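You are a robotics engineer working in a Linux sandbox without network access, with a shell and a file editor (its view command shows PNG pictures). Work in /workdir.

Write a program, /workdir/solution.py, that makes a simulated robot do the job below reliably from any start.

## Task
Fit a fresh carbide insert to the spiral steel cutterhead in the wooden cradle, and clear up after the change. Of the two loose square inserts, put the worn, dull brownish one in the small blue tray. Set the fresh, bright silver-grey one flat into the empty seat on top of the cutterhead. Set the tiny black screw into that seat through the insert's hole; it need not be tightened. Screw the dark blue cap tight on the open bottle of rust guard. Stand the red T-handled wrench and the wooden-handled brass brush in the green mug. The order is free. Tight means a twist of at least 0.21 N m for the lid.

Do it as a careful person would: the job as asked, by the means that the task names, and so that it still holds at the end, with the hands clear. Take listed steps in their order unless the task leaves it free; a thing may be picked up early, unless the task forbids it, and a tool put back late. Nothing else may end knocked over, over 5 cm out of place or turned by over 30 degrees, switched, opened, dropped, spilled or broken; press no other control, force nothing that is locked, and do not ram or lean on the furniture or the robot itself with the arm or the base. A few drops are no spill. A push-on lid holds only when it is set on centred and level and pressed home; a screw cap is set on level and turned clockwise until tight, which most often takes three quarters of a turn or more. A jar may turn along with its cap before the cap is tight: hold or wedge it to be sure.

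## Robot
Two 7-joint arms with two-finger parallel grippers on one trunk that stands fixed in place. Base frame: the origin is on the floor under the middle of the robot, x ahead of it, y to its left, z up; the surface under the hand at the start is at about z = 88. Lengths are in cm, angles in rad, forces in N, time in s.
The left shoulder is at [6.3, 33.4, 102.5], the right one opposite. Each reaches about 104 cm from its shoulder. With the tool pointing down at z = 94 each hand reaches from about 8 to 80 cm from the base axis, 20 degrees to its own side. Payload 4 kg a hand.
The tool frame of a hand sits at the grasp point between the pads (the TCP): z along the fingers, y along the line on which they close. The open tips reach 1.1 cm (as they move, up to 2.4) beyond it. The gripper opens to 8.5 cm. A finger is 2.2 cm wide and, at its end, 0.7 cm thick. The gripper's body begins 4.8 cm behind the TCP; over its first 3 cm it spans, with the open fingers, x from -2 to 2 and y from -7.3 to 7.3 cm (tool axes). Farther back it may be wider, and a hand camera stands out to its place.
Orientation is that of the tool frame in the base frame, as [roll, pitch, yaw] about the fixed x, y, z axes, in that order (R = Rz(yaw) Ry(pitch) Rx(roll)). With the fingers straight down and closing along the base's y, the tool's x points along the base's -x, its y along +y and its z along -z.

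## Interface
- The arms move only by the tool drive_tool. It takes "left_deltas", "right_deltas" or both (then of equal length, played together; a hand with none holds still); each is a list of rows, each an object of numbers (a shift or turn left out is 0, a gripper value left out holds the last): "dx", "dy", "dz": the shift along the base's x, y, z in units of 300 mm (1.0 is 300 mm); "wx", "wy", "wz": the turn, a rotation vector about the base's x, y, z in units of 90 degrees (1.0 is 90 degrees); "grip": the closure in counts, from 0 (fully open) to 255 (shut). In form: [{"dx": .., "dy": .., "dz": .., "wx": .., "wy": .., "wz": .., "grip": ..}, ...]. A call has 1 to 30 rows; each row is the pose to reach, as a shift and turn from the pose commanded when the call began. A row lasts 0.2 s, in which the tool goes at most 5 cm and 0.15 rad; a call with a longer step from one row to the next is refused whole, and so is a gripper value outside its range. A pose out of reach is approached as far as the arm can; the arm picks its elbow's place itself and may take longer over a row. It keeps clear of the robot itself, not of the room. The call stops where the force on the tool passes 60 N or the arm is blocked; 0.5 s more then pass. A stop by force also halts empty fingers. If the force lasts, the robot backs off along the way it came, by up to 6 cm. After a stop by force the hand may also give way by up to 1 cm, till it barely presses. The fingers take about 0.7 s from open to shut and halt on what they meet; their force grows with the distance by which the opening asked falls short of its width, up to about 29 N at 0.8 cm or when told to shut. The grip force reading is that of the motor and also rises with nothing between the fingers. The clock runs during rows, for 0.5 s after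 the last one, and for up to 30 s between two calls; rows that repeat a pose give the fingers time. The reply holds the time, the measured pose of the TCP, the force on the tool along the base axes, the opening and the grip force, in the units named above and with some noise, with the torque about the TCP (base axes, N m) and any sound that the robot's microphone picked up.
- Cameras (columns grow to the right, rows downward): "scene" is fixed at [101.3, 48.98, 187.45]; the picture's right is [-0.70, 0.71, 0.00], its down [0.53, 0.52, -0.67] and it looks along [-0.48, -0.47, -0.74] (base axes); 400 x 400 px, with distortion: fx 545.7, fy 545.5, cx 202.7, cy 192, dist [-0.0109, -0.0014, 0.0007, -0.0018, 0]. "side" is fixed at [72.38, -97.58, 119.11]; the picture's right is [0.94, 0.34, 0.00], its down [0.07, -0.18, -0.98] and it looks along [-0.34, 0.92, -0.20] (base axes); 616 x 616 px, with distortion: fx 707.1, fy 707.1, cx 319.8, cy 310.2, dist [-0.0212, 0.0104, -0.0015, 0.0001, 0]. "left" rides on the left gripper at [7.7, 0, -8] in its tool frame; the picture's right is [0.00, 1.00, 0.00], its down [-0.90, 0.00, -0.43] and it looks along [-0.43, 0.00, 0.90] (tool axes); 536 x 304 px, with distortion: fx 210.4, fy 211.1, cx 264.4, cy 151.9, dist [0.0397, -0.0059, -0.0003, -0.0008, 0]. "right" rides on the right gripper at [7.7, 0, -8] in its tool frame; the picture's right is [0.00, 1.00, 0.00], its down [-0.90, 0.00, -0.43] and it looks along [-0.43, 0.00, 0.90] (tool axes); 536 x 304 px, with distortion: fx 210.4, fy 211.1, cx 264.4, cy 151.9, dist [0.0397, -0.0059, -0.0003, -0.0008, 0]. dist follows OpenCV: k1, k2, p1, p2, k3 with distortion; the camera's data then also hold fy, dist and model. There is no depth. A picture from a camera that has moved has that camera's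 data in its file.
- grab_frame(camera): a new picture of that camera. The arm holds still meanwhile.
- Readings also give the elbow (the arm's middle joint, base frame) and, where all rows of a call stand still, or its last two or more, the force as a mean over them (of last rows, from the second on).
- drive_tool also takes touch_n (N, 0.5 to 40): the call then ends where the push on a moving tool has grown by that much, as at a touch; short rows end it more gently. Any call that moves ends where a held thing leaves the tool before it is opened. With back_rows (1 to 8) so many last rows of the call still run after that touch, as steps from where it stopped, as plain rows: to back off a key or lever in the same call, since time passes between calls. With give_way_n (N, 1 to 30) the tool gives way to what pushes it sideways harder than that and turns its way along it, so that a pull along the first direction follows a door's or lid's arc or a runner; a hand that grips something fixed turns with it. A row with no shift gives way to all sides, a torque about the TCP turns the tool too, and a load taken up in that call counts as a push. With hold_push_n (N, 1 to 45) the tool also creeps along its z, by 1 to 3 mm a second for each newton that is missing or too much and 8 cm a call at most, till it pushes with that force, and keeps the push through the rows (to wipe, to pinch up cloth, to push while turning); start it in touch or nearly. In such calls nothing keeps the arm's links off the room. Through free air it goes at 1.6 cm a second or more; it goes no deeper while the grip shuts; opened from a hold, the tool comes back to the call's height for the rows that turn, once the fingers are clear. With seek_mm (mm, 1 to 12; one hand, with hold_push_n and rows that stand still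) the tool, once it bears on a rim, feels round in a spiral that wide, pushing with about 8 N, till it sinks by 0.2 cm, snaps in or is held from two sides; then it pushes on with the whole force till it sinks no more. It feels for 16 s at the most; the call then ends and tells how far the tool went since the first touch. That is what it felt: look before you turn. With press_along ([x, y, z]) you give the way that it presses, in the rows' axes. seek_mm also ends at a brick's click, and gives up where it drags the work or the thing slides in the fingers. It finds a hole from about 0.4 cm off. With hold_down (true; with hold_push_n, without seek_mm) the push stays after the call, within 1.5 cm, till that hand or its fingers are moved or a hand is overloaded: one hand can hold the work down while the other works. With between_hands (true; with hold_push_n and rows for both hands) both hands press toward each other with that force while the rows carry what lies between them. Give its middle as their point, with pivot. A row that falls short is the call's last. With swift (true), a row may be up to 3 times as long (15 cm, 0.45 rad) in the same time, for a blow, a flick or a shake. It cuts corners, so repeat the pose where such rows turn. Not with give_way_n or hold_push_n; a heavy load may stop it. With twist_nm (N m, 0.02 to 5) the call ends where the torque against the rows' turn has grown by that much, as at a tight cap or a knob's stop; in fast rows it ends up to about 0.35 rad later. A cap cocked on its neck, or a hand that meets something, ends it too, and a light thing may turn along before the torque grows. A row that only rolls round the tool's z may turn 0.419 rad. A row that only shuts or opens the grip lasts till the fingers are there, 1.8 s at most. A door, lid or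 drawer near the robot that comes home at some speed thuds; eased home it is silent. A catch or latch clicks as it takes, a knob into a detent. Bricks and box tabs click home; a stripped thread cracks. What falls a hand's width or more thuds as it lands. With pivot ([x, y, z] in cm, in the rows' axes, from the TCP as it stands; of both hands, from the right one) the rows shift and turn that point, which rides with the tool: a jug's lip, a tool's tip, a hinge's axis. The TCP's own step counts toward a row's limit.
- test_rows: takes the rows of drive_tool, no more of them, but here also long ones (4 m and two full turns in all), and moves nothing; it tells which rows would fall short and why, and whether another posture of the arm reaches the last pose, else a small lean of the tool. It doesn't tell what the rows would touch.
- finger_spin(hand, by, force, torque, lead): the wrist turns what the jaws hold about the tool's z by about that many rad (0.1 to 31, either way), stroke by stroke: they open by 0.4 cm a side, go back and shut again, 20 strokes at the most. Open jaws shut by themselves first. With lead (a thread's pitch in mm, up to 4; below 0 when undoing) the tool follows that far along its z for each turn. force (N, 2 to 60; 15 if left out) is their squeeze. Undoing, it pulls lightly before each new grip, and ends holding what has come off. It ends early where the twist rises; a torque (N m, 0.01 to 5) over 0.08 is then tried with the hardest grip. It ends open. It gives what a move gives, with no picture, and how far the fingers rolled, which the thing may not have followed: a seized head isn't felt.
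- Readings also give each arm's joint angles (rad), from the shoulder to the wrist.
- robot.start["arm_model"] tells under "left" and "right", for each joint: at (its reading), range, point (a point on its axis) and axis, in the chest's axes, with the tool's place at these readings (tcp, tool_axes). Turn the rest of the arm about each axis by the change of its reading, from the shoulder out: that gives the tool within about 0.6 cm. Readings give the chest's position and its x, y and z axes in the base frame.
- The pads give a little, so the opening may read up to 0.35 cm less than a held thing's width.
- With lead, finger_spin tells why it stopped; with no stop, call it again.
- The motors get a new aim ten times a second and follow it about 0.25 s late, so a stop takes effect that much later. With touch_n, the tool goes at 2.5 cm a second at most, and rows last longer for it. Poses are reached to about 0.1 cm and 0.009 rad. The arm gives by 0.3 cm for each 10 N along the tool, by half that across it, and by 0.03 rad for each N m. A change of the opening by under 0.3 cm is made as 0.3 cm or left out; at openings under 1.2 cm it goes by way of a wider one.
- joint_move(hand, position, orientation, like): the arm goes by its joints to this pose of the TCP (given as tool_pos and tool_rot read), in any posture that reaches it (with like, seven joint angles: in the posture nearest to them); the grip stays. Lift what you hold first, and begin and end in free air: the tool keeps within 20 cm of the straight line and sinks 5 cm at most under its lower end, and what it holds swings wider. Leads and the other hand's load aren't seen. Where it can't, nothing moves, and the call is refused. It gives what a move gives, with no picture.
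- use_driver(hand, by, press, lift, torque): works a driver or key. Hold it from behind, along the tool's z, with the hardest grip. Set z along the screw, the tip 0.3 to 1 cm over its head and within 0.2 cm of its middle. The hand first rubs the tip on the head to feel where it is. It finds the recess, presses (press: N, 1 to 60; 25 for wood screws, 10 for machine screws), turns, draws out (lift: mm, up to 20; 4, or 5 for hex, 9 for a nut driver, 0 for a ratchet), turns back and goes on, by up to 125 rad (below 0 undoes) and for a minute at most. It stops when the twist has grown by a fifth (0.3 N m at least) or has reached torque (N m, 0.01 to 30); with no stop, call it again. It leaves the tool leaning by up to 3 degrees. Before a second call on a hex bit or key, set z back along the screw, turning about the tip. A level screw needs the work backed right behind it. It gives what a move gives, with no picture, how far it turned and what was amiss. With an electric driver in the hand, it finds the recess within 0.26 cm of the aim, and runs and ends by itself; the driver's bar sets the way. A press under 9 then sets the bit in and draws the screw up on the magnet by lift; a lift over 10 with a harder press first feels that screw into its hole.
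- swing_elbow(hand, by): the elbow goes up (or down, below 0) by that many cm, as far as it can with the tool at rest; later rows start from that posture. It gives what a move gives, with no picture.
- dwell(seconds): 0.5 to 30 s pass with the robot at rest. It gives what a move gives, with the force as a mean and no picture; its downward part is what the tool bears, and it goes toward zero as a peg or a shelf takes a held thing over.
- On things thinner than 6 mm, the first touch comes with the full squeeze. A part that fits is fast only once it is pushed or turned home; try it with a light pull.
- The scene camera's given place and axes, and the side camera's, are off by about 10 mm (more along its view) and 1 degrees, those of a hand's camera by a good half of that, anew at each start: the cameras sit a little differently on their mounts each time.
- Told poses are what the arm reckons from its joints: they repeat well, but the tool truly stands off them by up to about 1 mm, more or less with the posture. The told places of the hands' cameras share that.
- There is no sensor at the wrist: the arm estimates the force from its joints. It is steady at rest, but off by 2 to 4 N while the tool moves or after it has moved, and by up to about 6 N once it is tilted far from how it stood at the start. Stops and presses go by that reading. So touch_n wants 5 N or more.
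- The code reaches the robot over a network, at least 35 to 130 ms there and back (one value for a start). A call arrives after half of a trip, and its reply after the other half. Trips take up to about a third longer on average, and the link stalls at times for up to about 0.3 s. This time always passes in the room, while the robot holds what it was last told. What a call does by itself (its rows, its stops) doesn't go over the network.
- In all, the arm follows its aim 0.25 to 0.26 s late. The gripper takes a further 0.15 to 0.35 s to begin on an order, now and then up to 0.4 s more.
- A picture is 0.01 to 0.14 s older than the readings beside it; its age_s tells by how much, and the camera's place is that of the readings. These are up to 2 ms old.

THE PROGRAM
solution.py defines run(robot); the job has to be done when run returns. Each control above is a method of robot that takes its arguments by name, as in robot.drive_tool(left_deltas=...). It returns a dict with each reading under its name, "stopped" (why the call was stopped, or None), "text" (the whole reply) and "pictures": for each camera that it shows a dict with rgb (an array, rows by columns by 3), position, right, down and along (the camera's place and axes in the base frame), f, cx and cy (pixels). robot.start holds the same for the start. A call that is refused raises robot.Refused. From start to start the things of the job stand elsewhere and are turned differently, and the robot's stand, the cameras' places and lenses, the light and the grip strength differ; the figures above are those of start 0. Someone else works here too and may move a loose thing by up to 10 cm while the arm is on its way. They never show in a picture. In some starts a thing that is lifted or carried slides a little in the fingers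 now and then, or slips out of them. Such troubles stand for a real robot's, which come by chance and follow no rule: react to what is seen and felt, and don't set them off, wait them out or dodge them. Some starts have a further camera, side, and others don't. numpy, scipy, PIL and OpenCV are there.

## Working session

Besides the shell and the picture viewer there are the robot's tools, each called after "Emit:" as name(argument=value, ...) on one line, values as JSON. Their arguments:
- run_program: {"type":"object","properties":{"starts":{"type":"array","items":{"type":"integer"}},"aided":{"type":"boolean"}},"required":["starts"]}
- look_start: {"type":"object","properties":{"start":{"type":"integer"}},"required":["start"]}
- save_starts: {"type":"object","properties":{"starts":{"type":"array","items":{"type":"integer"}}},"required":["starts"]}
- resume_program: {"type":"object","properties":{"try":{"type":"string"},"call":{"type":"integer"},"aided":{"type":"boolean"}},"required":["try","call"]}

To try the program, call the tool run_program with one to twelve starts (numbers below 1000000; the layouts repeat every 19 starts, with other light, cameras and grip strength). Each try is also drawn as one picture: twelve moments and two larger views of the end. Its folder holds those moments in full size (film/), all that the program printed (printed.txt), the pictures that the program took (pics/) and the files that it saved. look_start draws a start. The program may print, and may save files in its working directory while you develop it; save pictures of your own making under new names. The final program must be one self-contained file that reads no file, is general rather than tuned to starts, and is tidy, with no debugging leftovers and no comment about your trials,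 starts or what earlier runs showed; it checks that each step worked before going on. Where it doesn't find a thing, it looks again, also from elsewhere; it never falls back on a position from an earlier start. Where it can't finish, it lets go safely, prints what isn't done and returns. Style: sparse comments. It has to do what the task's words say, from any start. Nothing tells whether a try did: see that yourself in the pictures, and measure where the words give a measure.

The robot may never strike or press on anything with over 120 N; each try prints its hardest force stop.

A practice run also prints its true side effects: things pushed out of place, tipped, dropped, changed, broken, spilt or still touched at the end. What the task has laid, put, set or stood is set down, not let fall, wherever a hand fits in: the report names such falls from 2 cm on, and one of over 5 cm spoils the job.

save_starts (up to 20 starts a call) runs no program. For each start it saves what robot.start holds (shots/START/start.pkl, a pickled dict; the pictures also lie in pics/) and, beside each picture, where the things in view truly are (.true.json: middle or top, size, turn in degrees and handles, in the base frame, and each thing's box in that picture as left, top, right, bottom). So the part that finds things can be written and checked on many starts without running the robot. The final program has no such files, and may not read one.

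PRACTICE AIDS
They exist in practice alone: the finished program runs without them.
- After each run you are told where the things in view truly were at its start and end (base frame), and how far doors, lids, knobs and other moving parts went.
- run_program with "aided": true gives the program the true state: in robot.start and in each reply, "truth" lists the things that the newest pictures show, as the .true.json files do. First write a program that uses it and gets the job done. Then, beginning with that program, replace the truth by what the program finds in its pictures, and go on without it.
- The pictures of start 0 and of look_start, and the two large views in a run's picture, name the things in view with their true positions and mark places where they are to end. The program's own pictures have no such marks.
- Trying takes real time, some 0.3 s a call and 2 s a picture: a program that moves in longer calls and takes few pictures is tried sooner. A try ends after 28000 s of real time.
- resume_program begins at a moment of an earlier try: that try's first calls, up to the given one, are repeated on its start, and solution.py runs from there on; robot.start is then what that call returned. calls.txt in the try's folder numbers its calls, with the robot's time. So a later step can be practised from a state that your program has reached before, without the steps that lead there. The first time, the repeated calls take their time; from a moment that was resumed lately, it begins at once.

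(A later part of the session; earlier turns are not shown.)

View /workdir/view/a.png

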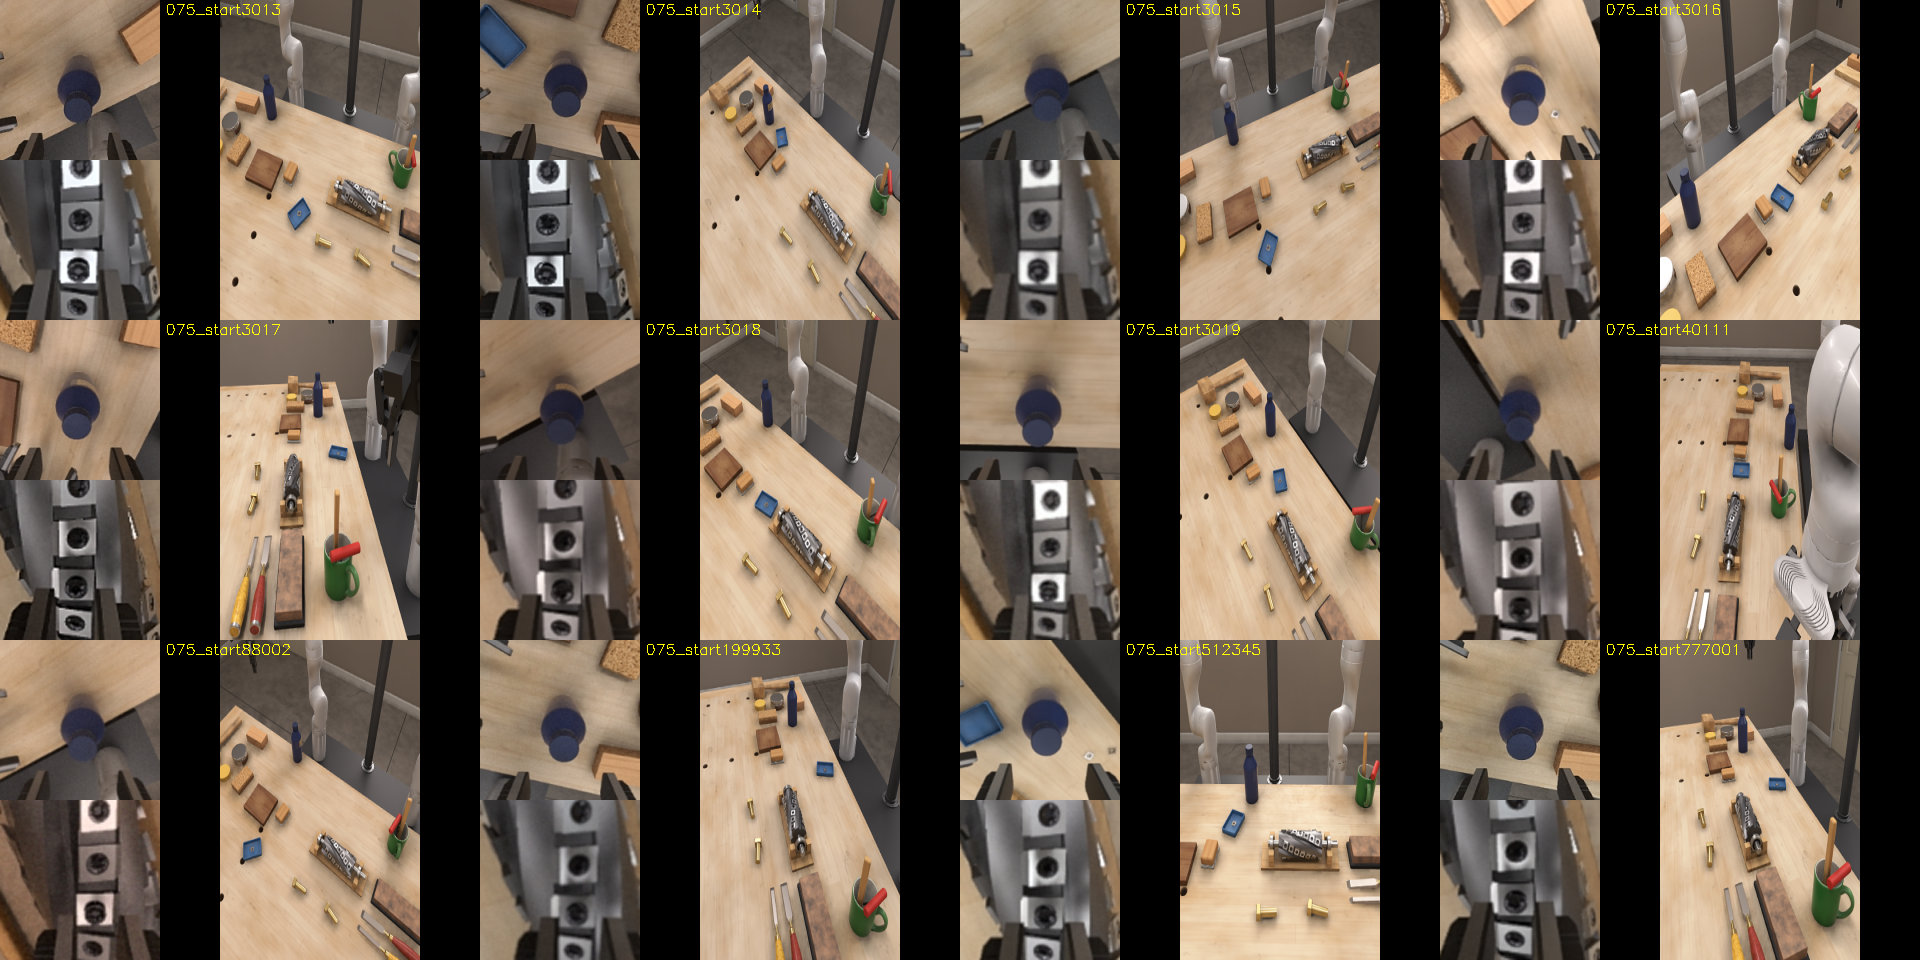

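```bash
cd /workdir && sed -n 1,620p solution.py
```

```text
"""Fit the insert and its screw, cap the bottle and put the tools away. Lengths in cm, angles in rad."""
import math
from collections import defaultdict, namedtuple
from contextlib import suppress
from copy import copy
from functools import cached_property, partial
from itertools import product

import cv2
import numpy as np
from scipy.ndimage import distance_transform_edt, gaussian_filter1d, map_coordinates
from scipy.spatial.transform import Rotation

PI = math.pi
UP = np.array([0.0, 0.0, 1.0])
DOWN = np.diag([1.0, -1.0, -1.0])
WIDE = 8.53
BENCH = 88.0
CLUTTER = BENCH + 4.2

INSERT_SIDE, INSERT_THICK = 1.5, 0.25
SCREW_WIDE, SCREW_TALL, SHANK = 1.0, 0.77, 0.44
SEAT_HIGH = 7.23
CAP_WIDE, CAP_TALL = 3.0, 1.6
BOTTLE_WIDE, BOTTLE_TALL = 5.8, 16.3
MUG_WIDE, MUG_TALL, MUG_FLOOR = 7.8, 9.5, 0.7
TRAY_HALF, TRAY_TALL, TRAY_FLOOR = (4.25, 3.0), 1.6, 0.38

Spot = namedtuple("Spot", "p yaw score pitch roll", defaults=(0.0,) * 4)


class Trouble(Exception):
    """A step did not work out."""


def best(options):
    return max(options, key=lambda option: option[0])


def ranked(options):
    return sorted(options, key=lambda option: -option[0])


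def norm(v):
    return float(np.linalg.norm(v))


def unit(v):
    return np.asarray(v, float) / max(norm(v), 1e-9)


def apart(a, b):
    return math.hypot(a[0] - b[0], a[1] - b[1])


def turn(vector):
    return cv2.Rodrigues(np.asarray(vector, float))[0]


def turn_vector(matrix):
    return Rotation.from_matrix(matrix).as_rotvec()


def heading(angle):
    return np.stack([np.cos(angle), np.sin(angle), np.zeros_like(angle)], -1)


def bearing(v):
    return math.atan2(v[1], v[0])


def wrap(angle, period=2 * PI):
    return (angle + period / 2) % period - period / 2


def around(count):
    return np.arange(count) * 2 * PI / count


def at_height(p, z):
    return np.array([p[0], p[1], z], float)


def attitude(yaw, lean=0.0):
    """Tool pointing down with its camera toward yaw, its fingers swung that way by lean."""
    return turn(UP * yaw) @ turn([0, -lean, 0]) @ DOWN


def raised(pose, by):
    return pose[0] + UP * by, pose[1]


def backed(pose, by):
    return pose[0] - pose[1][:, 2] * by, pose[1]


def compose(a, b):
    return a[0] + a[1] @ b[0], a[1] @ b[1]


def invert(pose):
    return -pose[1].T @ pose[0], pose[1].T


def moved(points, pose):
    return points @ pose[1].T + pose[0]


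def frame_of(spot):
    return spot.p, turn(UP * spot.yaw) @ turn([0, spot.pitch, 0]) @ turn([spot.roll, 0, 0])


def spot_at(frame, score=0.0):
    roll, pitch, yaw = Rotation.from_matrix(frame[1]).as_euler("xyz")
    return Spot(frame[0], yaw, score, pitch, roll)


def sweep(a, b, pace=4.0):
    """Poses on the straight way from a to b."""
    swing = turn_vector(b[1] @ a[1].T)
    count = max(1, math.ceil(max(norm(b[0] - a[0]) / pace, norm(swing) / 0.13)))
    return [(a[0] + (b[0] - a[0]) * f, turn(swing * f) @ a[1]) for f in np.arange(1, count + 1) / count]


class Chain:
    """Kinematics of one arm."""

    def __init__(self, start, side):
        model = start["arm_model"][side]
        axes, origin = np.array(start["chest axes"], float).T, np.array(start["chest position"], float)
        self.zero = np.array(model["at"], float)
        self.low, self.high = np.array(model["range"], float).T
        self.points = np.array(model["point"]) @ axes.T + origin
        self.axes = np.array([unit(a) for a in np.array(model["axis"]) @ axes.T])
        self.tcp = axes @ model["tcp"] + origin
        self.tool = Rotation.from_matrix(axes @ np.array(model["tool_axes"]).T).as_matrix()
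        tip, self.upright, points, upright_axes = self.forward(np.zeros(7))
        self.shoulder = np.array([*points[0, :2], points[1, 2]])
        self.upper, self.fore = points[3, 2] - points[1, 2], points[5, 2] - points[3, 2]
        self.hand = tip[2] - points[5, 2]
        self.signs = np.sign(upright_axes[:, 1] + upright_axes[:, 2])

    def forward(self, q):
        R, t = np.eye(3), np.zeros(3)
        points, axes = np.empty((7, 3)), np.empty((7, 3))
        for i in range(7):
            points[i], axes[i] = R @ self.points[i] + t, R @ self.axes[i]
            R = R @ turn(self.axes[i] * (q[i] - self.zero[i]))
            t = points[i] - R @ self.points[i]
        return R @ self.tcp + t, R @ self.tool, points, axes

    def slack(self, q):
        return float(min(np.minimum(q - self.low, self.high - q).min(), q[3] - 0.2))

    def wrist(self, pose):
        return pose[0] - self.hand * pose[1][:, 2]

    def posture(self, pose):
        """Joint angles with the elbow up and the elbow's place, or None out of reach."""
        reach = self.wrist(pose) - self.shoulder
        bend = (reach @ reach - self.upper ** 2 - self.fore ** 2) / (2 * self.upper * self.fore)
        if abs(bend) >= 1:
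            return None
        elbow, swing = math.acos(bend), bearing(reach)
        lift = math.atan2(norm(reach[:2]), reach[2]) - math.atan2(
            self.fore * math.sin(elbow), self.upper + self.fore * bend)
        W = (turn(UP * swing) @ turn([0, lift + elbow, 0])).T @ pose[1] @ self.upright.T
        roll, spin = math.atan2(W[1, 2], W[0, 2]), math.atan2(W[2, 1], -W[2, 0])
        pitch = math.acos(np.clip(W[2, 2], -1, 1))
        if abs(roll) > 0.6 * PI:
            roll, pitch, spin = wrap(roll + PI), -pitch, wrap(spin + PI)
        place = self.shoulder + self.upper * (heading(swing) * math.sin(lift) + UP * math.cos(lift))
        return np.array([swing, lift, 0, elbow, roll, pitch, spin]) * self.signs, place

    def comfort(self, pose):
        found = self.posture(pose)
        return -1.0 if found is None else self.slack(found[0])

    def sag(self, pose, elbow):
        """How far the elbow is below its highest place for this pose."""
        found = self.posture(pose)
        return 0.0 if found is None else found[1][2] - elbow[2]

    def follow(self, q, poses):
        """The last joint angles, the least slack and the elbow's places along a path, till the elbow sags."""
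        least, elbows, sags = PI, [], []
        for p, R in poses:
            for _ in range(6):
                tip, tool, points, axes = self.forward(q)
                miss = np.r_[(p - tip) / 30, cv2.Rodrigues(R @ tool.T)[0].ravel()]
                if norm(miss) < 0.004:
                    break
                J = np.vstack([np.cross(axes, tip - points).T / 30, axes.T])
                q = q + J.T @ np.linalg.solve(J @ J.T + 1e-3 * np.eye(6), miss)
            least = min(least, self.slack(q), 0.5 - 40 * norm(miss))
            elbows.append(points[3])
            sags.append(self.sag((p, R), points[3]))
            if least < -0.15 or sags[-1] > sags[0] + 5:
                break
        return q, least, elbows

    def glide(self, a, b, pace):
        """Poses from a to b with all joints turning evenly, or None out of reach."""
        ends = self.posture(a), self.posture(b)
        if ends[0] is None or ends[1] is None:
            return None
        (q0, _), (q1, _) = ends
        drift = a[0] - self.forward(q0)[0], b[0] - self.forward(q1)[0]
        count = max(1, math.ceil(max(norm(b[0] - a[0]) / pace, np.abs(q1 - q0).max() / 0.13)))
        while True:
            poses = [(p + drift[0] * (1 - f) + drift[1] * f, R)
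                     for f in np.arange(1, count + 1) / count for p, R, *_ in [self.forward(q0 + (q1 - q0) * f)]]
            excess = max(max(norm(p - p0) / (1.15 * pace), norm(R - R0) / 0.2)
                         for (p0, R0), (p, R) in zip([a] + poses, poses))
            if excess <= 1:
                return poses
            count = math.ceil(count * min(excess, 2.0))


def fingertip(width):
    """How far the tips reach beyond the TCP at this opening."""
    return math.sqrt(5.75 ** 2 - (width / 2 - 0.57) ** 2) - 3.36


def hand_balls(width):
    """The gripper as balls (x, y, z, radius) in the tool frame; the first FINGER_BALLS are its fingers."""
    h, tip = width / 2, fingertip(width)
    knuckle, joint = np.array([h + 2.55, tip - 5.1]), np.array([5.55 + 0.16 * h, -6.4 - 0.55 * h])
    finger = [(0.6, h + 0.35, tip - 0.5, 0.5), (0.6, h + 0.4, tip - 1.3, 0.5), (0.5, h + 0.6, tip - 2.2, 0.65),
              (0.55, h + 0.75, tip - 3.2, 0.8), (0.55, h + 1.3, tip - 4.2, 0.85), (1.3, h + 0.7, tip - 4.6, 0.7)]
    finger += [(0.55, *(knuckle + (joint - knuckle) * f), 0.75) for f in (0, 0.33, 0.67, 1)]
    finger += [(1.2, h / 2 + 1, -5.5, 0.85)]
    balls = [(x * sx, y * sy, z, r) for x, y, z, r in finger for sx in (1, -1) for sy in (1, -1)]
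    balls += [(0, 2.2, -7.3, 2.6), (0, -2.2, -7.3, 2.6), (0, 0, -10.5, 4.0), (7.7, 0, -10.2, 2.3), (5, 0, -11.5, 1.6),
              (-4.3, 1, -9.3, 1.8), (-4.3, -1, -9.3, 1.8), (-4.3, 0, -11, 2.2), (6.8, 2.6, -15.3, 2.5),
              (6.8, -2.6, -15.3, 2.5)] + [(0, 0, -z, 4.8) for z in (15, 19, 23, 27, 31)]
    return np.array(balls)


FINGER_BALLS = 44
NOTHING = np.zeros((0, 4))


def placed(balls, pose):
    return np.c_[moved(balls[:, :3], pose), balls[:, 3]]


def block(centre, yaw, half, top, corner=0.0, wall=None):
    """Distance to an upright prism with round corners, hollow if it has a wall."""
    axes = turn(UP * yaw)[:, :2]

    def distance(points):
        d = np.abs((points - centre) @ axes) - half + corner
        side = np.linalg.norm(np.maximum(d, 0), axis=-1) + np.minimum(d.max(-1), 0) - corner
        if wall:
            side = np.abs(side + wall / 2) - wall / 2
        over = points[..., 2] - top
        return np.hypot(np.maximum(side, 0), np.maximum(over, 0)) + np.minimum(np.maximum(side, over), 0)
    return distance


def post(centre, radius, top, wall=None):
    return block(centre, 0.0, (radius, radius), top, radius, wall)


def bar(a, b, radius):
    def distance(points):
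        f = np.clip((points - a) @ (b - a) / ((b - a) @ (b - a)), 0, 1)
        return np.linalg.norm(points - a - f[..., None] * (b - a), axis=-1) - radius
    return distance


def shapes_of(name, spot):
    p, along = spot.p, heading(spot.yaw)
    if name == "bottle":
        return [post(p, BOTTLE_WIDE / 2, BENCH + 12.5), post(p, 2.2, BENCH + 14), post(p, CAP_WIDE / 2, p[2] + 0.5)]
    if name == "mug":
        return [post(p, MUG_WIDE / 2, p[2], 0.45), block(p + along * 5.8, spot.yaw, (1.9, 0.7), p[2] - 0.8)]
    if name == "tray":
        return [block(p, spot.yaw, TRAY_HALF, p[2], 0.3, 0.4)]
    if name == "cap":
        return [post(p, CAP_WIDE / 2, p[2])]
    if name in ("worn", "fresh"):
        return [block(p, spot.yaw, (INSERT_SIDE / 2,) * 2, p[2] + 0.4)]
    if name == "screw":
        return [post(p, 0.7, BENCH + SCREW_WIDE)]
    if name in RODS:
        return [cloud(placed(RODS[name], frame_of(spot)))]
    if name == "seat":
        yaw = spot.yaw + HELIX + PI / 2
        core, axis = p - UP * 2.95, heading(yaw)
        spindle = [bar(core - axis * half, core + axis * half, r) for half, r in ((7.3, 3.3), (10.3, 2.0), (13, 0.9))]
        cheeks = [block(core + axis * side * 10.3, yaw, (1.0, 4.2), BENCH + 4.6) for side in (1, -1)]
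        return spindle + cheeks + [block(p, yaw, (14, 4.2), BENCH + 1.2)]
    return []


HELIX = math.radians(18)
SYMMETRY = {"worn": PI / 2, "fresh": PI / 2, "screw": 1e-6, "cap": 1e-6, "bottle": 1e-6, "tray": PI,
            "seat": 2 * PI, "mug": 2 * PI, "wrench": 2 * PI, "brush": 2 * PI}

# A long tool's frame sits at the end that goes into the mug, with x along it.
SHAFT_SLOPE = 0.062
RODS = {
    "wrench": np.array([(x, 0, (x - 11) * SHAFT_SLOPE, 0.3) for x in np.arange(0.3, 10, 0.8)]
                       + [(11, y, 0, 1.0) for y in np.arange(-3.2, 3.3, 0.8)]),
    "brush": np.array([(x, 0, z, 0.55) for x in np.arange(0.5, 19.6, 1.0) for z in (-0.35, 0.35)]
                      + [(x, 1.5, z, 0.55) for x in np.arange(0.6, 7, 1.0) for z in (-0.3, 0.3)]),
}
# The ways in which it can rest on the bench: the height and the roll of that frame.
RESTS = {"wrench": [(0.97, 0.0)], "brush": [(0.9, 0.0), (0.9, PI), (0.55, PI / 2)]}
# The screw's frame sits on top of its head, with z along it; these are its height and pitch as it rests.
ON_FOOT, ON_SIDE, ON_HEAD = (SCREW_TALL, 0.0), (0.47, 1.23), (0.0, PI)


def cloud(balls):
    def distance(points):
        return (np.linalg.norm(points[..., None, :] - balls[:, :3], axis=-1) - balls[:, 3]).min(-1)
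    return distance


class Arm:
    """Motion of one arm and its gripper."""

    def __init__(self, cell, side):
        self.cell, self.side, self.sign = cell, side, 1 if side == "left" else -1
        self.chain = Chain(cell.state, side)
        self.held = self.grasp = self.other = self.wood = None
        first = cell.state["pictures"][side]
        axes = Rotation.from_matrix(np.array([first["right"], first["down"], first["along"]], float).T).as_matrix()
        self.mount = compose(invert(self.pose), (np.array(first["position"], float), axes))

    def read(self, name):
        return np.array(self.cell.state[f"{self.side}_{name}"], float)

    @property
    def pose(self):
        return self.read("tool_pos"), Rotation.from_euler("xyz", self.read("tool_rot")).as_matrix()

    @property
    def opening(self):
        return float(self.read("opening"))

    @property
    def squeeze(self):
        return float(self.read("finger_force"))

    @property
    def load(self):
        return placed(RODS[self.held.name], self.grasp) if self.held and self.held.name in RODS else NOTHING

    def look(self):
        return View(self.cell.call("grab_frame", camera=self.side)["pictures"][self.side], self)

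    def calibrate(self, views):
        """Learn the colour of the bench, and the camera's true place from how it sees the open fingers."""
        own = copy(views[0])
        alike = [view.rgb.mean(2) for view in views if abs(view.opening - own.opening) < 0.2]
        brightest = np.max(alike, 0).astype(np.float32)
        (own.position, own.axes), own.paints, own.free = self.mount, {"dark": -brightest / 100}, np.ones_like(brightest)
        edges, fits = [("dark", edge) for edge in finger_edges(own.opening)], []
        for shift in product((0.0, -1.1, 1.1), repeat=3):
            frame, _ = snap([own], edges[:6], (np.array(shift), np.eye(3)), (1, 1, 1, 0, 0, 0), (24, 20, 16, 10, 6, 4))
            fits.append(snap([own], edges, frame, (3, 3, 3, 0.05, 0.05, 0.05), (3, 2, 1.5, 1.5, 1.5))[::-1])
        share, frame = best(fits)
        if share < 0.7:
            raise Trouble(f"the {self.side} camera does not make out its fingers")
        self.mount = compose(invert(frame), self.mount)
        shades = np.vstack([view.shades()[:190:3, 150:390:3].reshape(-1, 3) for view in views])
        self.wood = np.median(shades[shades[:, 0] > np.median(shades[:, 0]) - 0.15], 0)
        for view in views:
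            view.adopt(self.mount, self.wood)

    def eye_pose(self, eye, R):
        """The tool pose that puts the camera at eye."""
        return np.asarray(eye, float) - R @ self.mount[0], R

    def play(self, poses, width=None, **options):
        """Drive through poses; returns why the arm stopped, or None."""
        p0, R0 = self.pose
        for first in range(0, len(poses), 30):
            part = poses[first:first + 30]
            rows = [dict(zip(("dx", "dy", "dz", "wx", "wy", "wz"),
                             np.r_[(p - p0) / 30, turn_vector(R @ R0.T) / (PI / 2)].tolist())) for p, R in part]
            if width is not None:
                for row in rows:
                    row["grip"] = float(np.clip(255 * (1 - width / WIDE), 0, 255))
            reply = self.cell.call("drive_tool", **{f"{self.side}_deltas": rows}, **options)
            signs = [sign for sign in ("out of reach", "leant on something") if sign in reply["text"]]
            if "leant on something" in signs:
                self.raise_elbow()
            if reply["stopped"] or signs:
                return reply["stopped"] or signs[0]
            p0, R0 = part[-1]
        return None

    def grip(self, width, rows=1, **options):
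        self.play([self.pose] * rows, width, **options)

    def line(self, goal, pace=4.0, **options):
        """Go straight to goal; a stop on the way is trouble."""
        for _ in range(3):
            stop = self.play(sweep(self.pose, goal, pace) + [goal], **options)
            if not stop:
                return
            if "held thing" not in stop:
                break
            if self.held:
                self.cell.check_load(self)
        raise Trouble(f"{self.side} arm: {stop}")

    def feel(self, shift, pace=0.1, force=6.0):
        """Shift the tool until it touches; returns whether it did."""
        p, R = self.pose
        stop = self.play(sweep((p, R), (p + shift, R), pace), touch_n=force)
        if stop and ("reach" in stop or "leant" in stop):
            raise Trouble(f"{self.side} arm: {stop}")
        return bool(stop)

    def settle(self, goal, within=0.06):
        """Come to goal closely; very short moves are not made, so each correction goes by way of a hop."""
        self.line(goal, 1.0)
        for _ in range(4):
            there = apart(self.pose[0], goal[0]) < within and abs(self.pose[0][2] - goal[0][2]) < 2 * within
            if there or norm(self.read("ft_force")) > 9:
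                break
            self.play([raised(goal, 0.3)] * 2 + [goal] * 2)

    def balls(self, poses, elbows, width, load):
        """For each pose, the balls of the hand, the arm and the load."""
        hand, shares = hand_balls(width), np.linspace(0, 0.8, 5)[:, None]
        limbs = [np.vstack([elbow + (self.chain.wrist(pose) - elbow) * shares,
                            elbow + (self.chain.shoulder - elbow) * shares[1:4]])
                 for pose, elbow in zip(poses, elbows)]
        return np.array([np.vstack([placed(hand, pose), np.c_[limb, np.full(len(limb), 5.0)], placed(load, pose)])
                         for pose, limb in zip(poses, limbs)])

    def body(self, laden=True):
        balls = self.balls([self.pose], [self.read("elbow")], self.opening, self.load if laden else NOTHING)[0]
        shoulder = np.r_[self.chain.shoulder + UP * 5, 8.0]
        return np.vstack([balls[:FINGER_BALLS:2] + [0, 0, 0, 0.5], balls[FINGER_BALLS:], shoulder])

    def room(self, poses, elbows, width, load, skip=(), company=True):
        """For each pose, the least distance to the things on the bench and to the other arm."""
        balls = self.balls(poses, elbows, width, load)
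        gaps = self.cell.distance(balls[..., :3], skip) - balls[..., 3]
        bulk = slice(FINGER_BALLS, balls.shape[1] - len(load))
        gaps[:, bulk] = np.minimum(gaps[:, bulk], 3 * (balls[:, bulk, 2] - balls[:, bulk, 3] - CLUTTER + 1.0))
        if company:
            gaps = np.minimum(gaps, cloud(self.other.body())(balls[..., :3]) - balls[..., 3] - 1.0)
        return gaps.min(1)

    def ease(self, poses, width, load=NOTHING, skip=(), want=1.5, company=False):
        """How well the arm can stand at these poses: 1 with room to spare, below 0 if it cannot."""
        found = [self.chain.posture(pose) for pose in poses]
        if any(posture is None for posture in found):
            return -9.0
        slack = min(self.chain.slack(q) for q, _ in found)
        if slack < 0.05:
            return slack - 5.0
        room = self.room(poses, [elbow for _, elbow in found], width, load, skip, company).min()
        return min((slack - 0.05) / 0.4, room / want, 1.0) + 0.05 * min(slack, 1.0)

    def outlook(self, pose, point, skip):
        """How clear the camera's line of sight to a point is at this pose: 1 with room to spare, 0 if screened."""
        line = point + (compose(pose, self.mount)[0] - point) * np.linspace(0.1, 1, 40)[:, None]
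        gap = self.cell.distance(line, skip).min()
        if self.other.held:
            gap = min(gap, cloud(self.other.body(laden=False))(line).min() / 4)
        return float(ramp(gap, 0.25, 0.9))

    def lifted(self, pose, z):
        """The pose at least as high as z, drawn toward the shoulder as far as the reach asks."""
        p, R = at_height(pose[0], max(z, pose[0][2])), pose[1]
        reach = self.chain.wrist(pose) - self.chain.shoulder
        inward, limit = -unit(at_height(reach, 0)), min(self.chain.upper + self.chain.fore - 2.5, max(norm(reach), 68))
        for _ in range(40):
            if norm(self.chain.wrist((p, R)) - self.chain.shoulder) <= limit + 0.01 or p[2] == pose[0][2]:
                break
            p = p + inward
        return p, R

    def route(self, q, start, goal, pace, skip):
        """The lowest path with room to spare, else the best one; returns its merit, poses and last joint angles.

        The poses end early where the elbow has to be raised again.
        """
        choice = (-99.0, [], q)
        hand = np.vstack([hand_balls(self.opening)[:FINGER_BALLS], self.load])
        ends = self.room([start, goal], [self.chain.shoulder + UP * 40] * 2, self.opening, self.load, skip)
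        for z in (BENCH + 8, BENCH + 14, BENCH + 18, BENCH + 23, BENCH + 29, BENCH + 36, BENCH + 43):
            top, over = self.lifted(start, z), self.lifted(goal, z)
            rise = [pose for a, b in self.stairs(start, top) for pose in sweep(a, b, 0.7 * pace)]
            fall = [pose for b, a in self.stairs(goal, over)[::-1] for pose in sweep(a, b, 0.7 * pace)]
            across = self.chain.glide(top, over, pace) or sweep(top, over, pace)
            path = rise + across + fall
            end, slack, elbows = self.chain.follow(q, path)
            leg, rest = path[:len(elbows)], [self.chain.posture(pose) for pose in path[len(elbows):]]
            if slack < -0.15 or any(found is None for found in rest):
                continue
            elbows += [elbow for _, elbow in rest]
            wanted = np.r_[np.full(len(rise), min(0.8, ends[0] - 0.4)), np.full(len(across), 2.5),
                           np.full(len(fall), min(0.8, ends[1] - 0.4))]
            for pose, end_room in zip((start, goal), ends):
                gone = np.array([norm(p - pose[0]) + 8 * norm(R - pose[1]) for p, R in path])
                wanted = np.minimum(wanted, min(1.0, end_room - 0.4) + 0.15 * gone)
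            spare = (self.room(path, elbows, self.opening, self.load, skip) - wanted).min()
            lowest = min((placed(hand, pose)[:, 2] - hand[:, 3]).min() for pose in across)
            merit = min(spare, 20 * (slack - 0.03), lowest - CLUTTER - 0.3)
            if merit > choice[0]:
                choice = merit, leg, end
            if merit >= 0:
                break
        return choice

    @staticmethod
    def stairs(low, high):
        """Legs from a pose to its lifted one, straight up at first."""
        climb = high[0][2] - low[0][2]
        if climb < 0.01:
            return []
        if apart(low[0], high[0]) < 0.01 or climb < 3:
            return [(low, high)]
        return [(low, raised(low, 2.5)), (raised(low, 2.5), high)]

    def leap(self, pose):
        """Go by the joints into the tidy posture; returns whether the robot agreed."""
        found = self.chain.posture(pose)
        try:
            return found is not None and not self.cell.call(
                "joint_move", hand=self.side, position=pose[0].tolist(), like=found[0].tolist(),
                orientation=Rotation.from_matrix(pose[1]).as_euler("xyz").tolist())["stopped"]
        except Trouble:
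            return False

    def tidy(self, q, pose):
        found = self.chain.posture(pose)
        return found is not None and abs(q[2]) < 0.8 and abs(q[6] - found[0][6]) < 1.6

    def reset(self, pace=4.0):
        """Rise to free air and take the tidy posture there."""
        home = at_height(self.chain.shoulder + heading(self.sign * 0.2) * 38, BENCH + 36), attitude(self.sign * 0.2)
        top = self.lifted(self.pose, BENCH + 34)
        self.play([pose for a, b in self.stairs(self.pose, top) for pose in sweep(a, b, pace)] or [top])
        if not self.leap(home):
            self.play(self.route(self.read("joint angles"), self.pose, home, pace, ())[1] or [self.pose])
            self.leap(home)

    def can_go(self, goal):
        return self.route(self.read("joint angles"), self.pose, goal, 4.0, ())[0] > -0.3

    def raise_elbow(self):
        sag = self.chain.sag(self.pose, self.read("elbow"))
        if sag > 3:
            with suppress(Trouble):
                self.cell.call("swing_elbow", hand=self.side, by=float(sag))

    def go(self, goal, pace=4.0, skip=()):
        """Travel to goal clear of everything known."""
        fresh = False
        for _ in range(8):
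            merit, path, q = self.route(self.read("joint angles"), self.pose, goal, pace, skip)
            untidy = not self.held and not self.other.held and not self.tidy(q, goal)
            if (merit < -0.3 or untidy) and not fresh:
                self.reset(pace)
                fresh = True
                continue
            if merit < -1.0:
                break
            stop = self.play(path + path[-1:])
            self.raise_elbow()
            if not stop and norm(path[-1][0] - goal[0]) + norm(path[-1][1] - goal[1]) < 0.05:
                if norm(self.pose[0] - goal[0]) > 0.3:
                    self.line(goal)
                return
            if stop and "held thing" in stop:
                if self.held:
                    self.cell.check_load(self)
            elif stop and (fresh or "reach" not in stop):
                raise Trouble(f"{self.side} arm: {stop}")
        raise Trouble(f"the {self.side} arm finds no way there")

    def make_way(self):
        if not self.held:
            self.park()

    def park(self):
        goal = at_height(self.chain.shoulder + heading(self.sign * 0.8) * 34, BENCH + 34), attitude(self.sign * 0.8)
        if norm(self.pose[0] - goal[0]) > 2:
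            self.go(goal)


def ramp(values, low, high):
    return np.clip((values - low) / (high - low), 0, 1)


def sample(image, pixels):
    pixels = np.clip(pixels, -50, 2000).astype(np.float32)
    return cv2.remap(image, pixels[..., 0], pixels[..., 1], cv2.INTER_LINEAR)


def disc(radius, z=0.0):
    return heading(around(28)) * radius + UP * z


def drum(radius, low, high):
    return np.vstack([disc(radius, low), disc(radius, high)])


def brick(xs, ys, zs, corner=0.0):
    inner = np.array(list(product((xs[0] + corner, xs[1] - corner), (ys[0] + corner, ys[1] - corner), zs)))
    return (inner[:, None] + heading(around(12 if corner else 1)) * corner).reshape(-1, 3)


def shells(balls):
    spikes = np.array([unit(spike) for spike in product((-1, 0, 1), repeat=3)])
    return [ball[:3] + spikes * (1.1 * ball[3] + 0.05) for ball in balls]


def hand_screens(width, pose):
```

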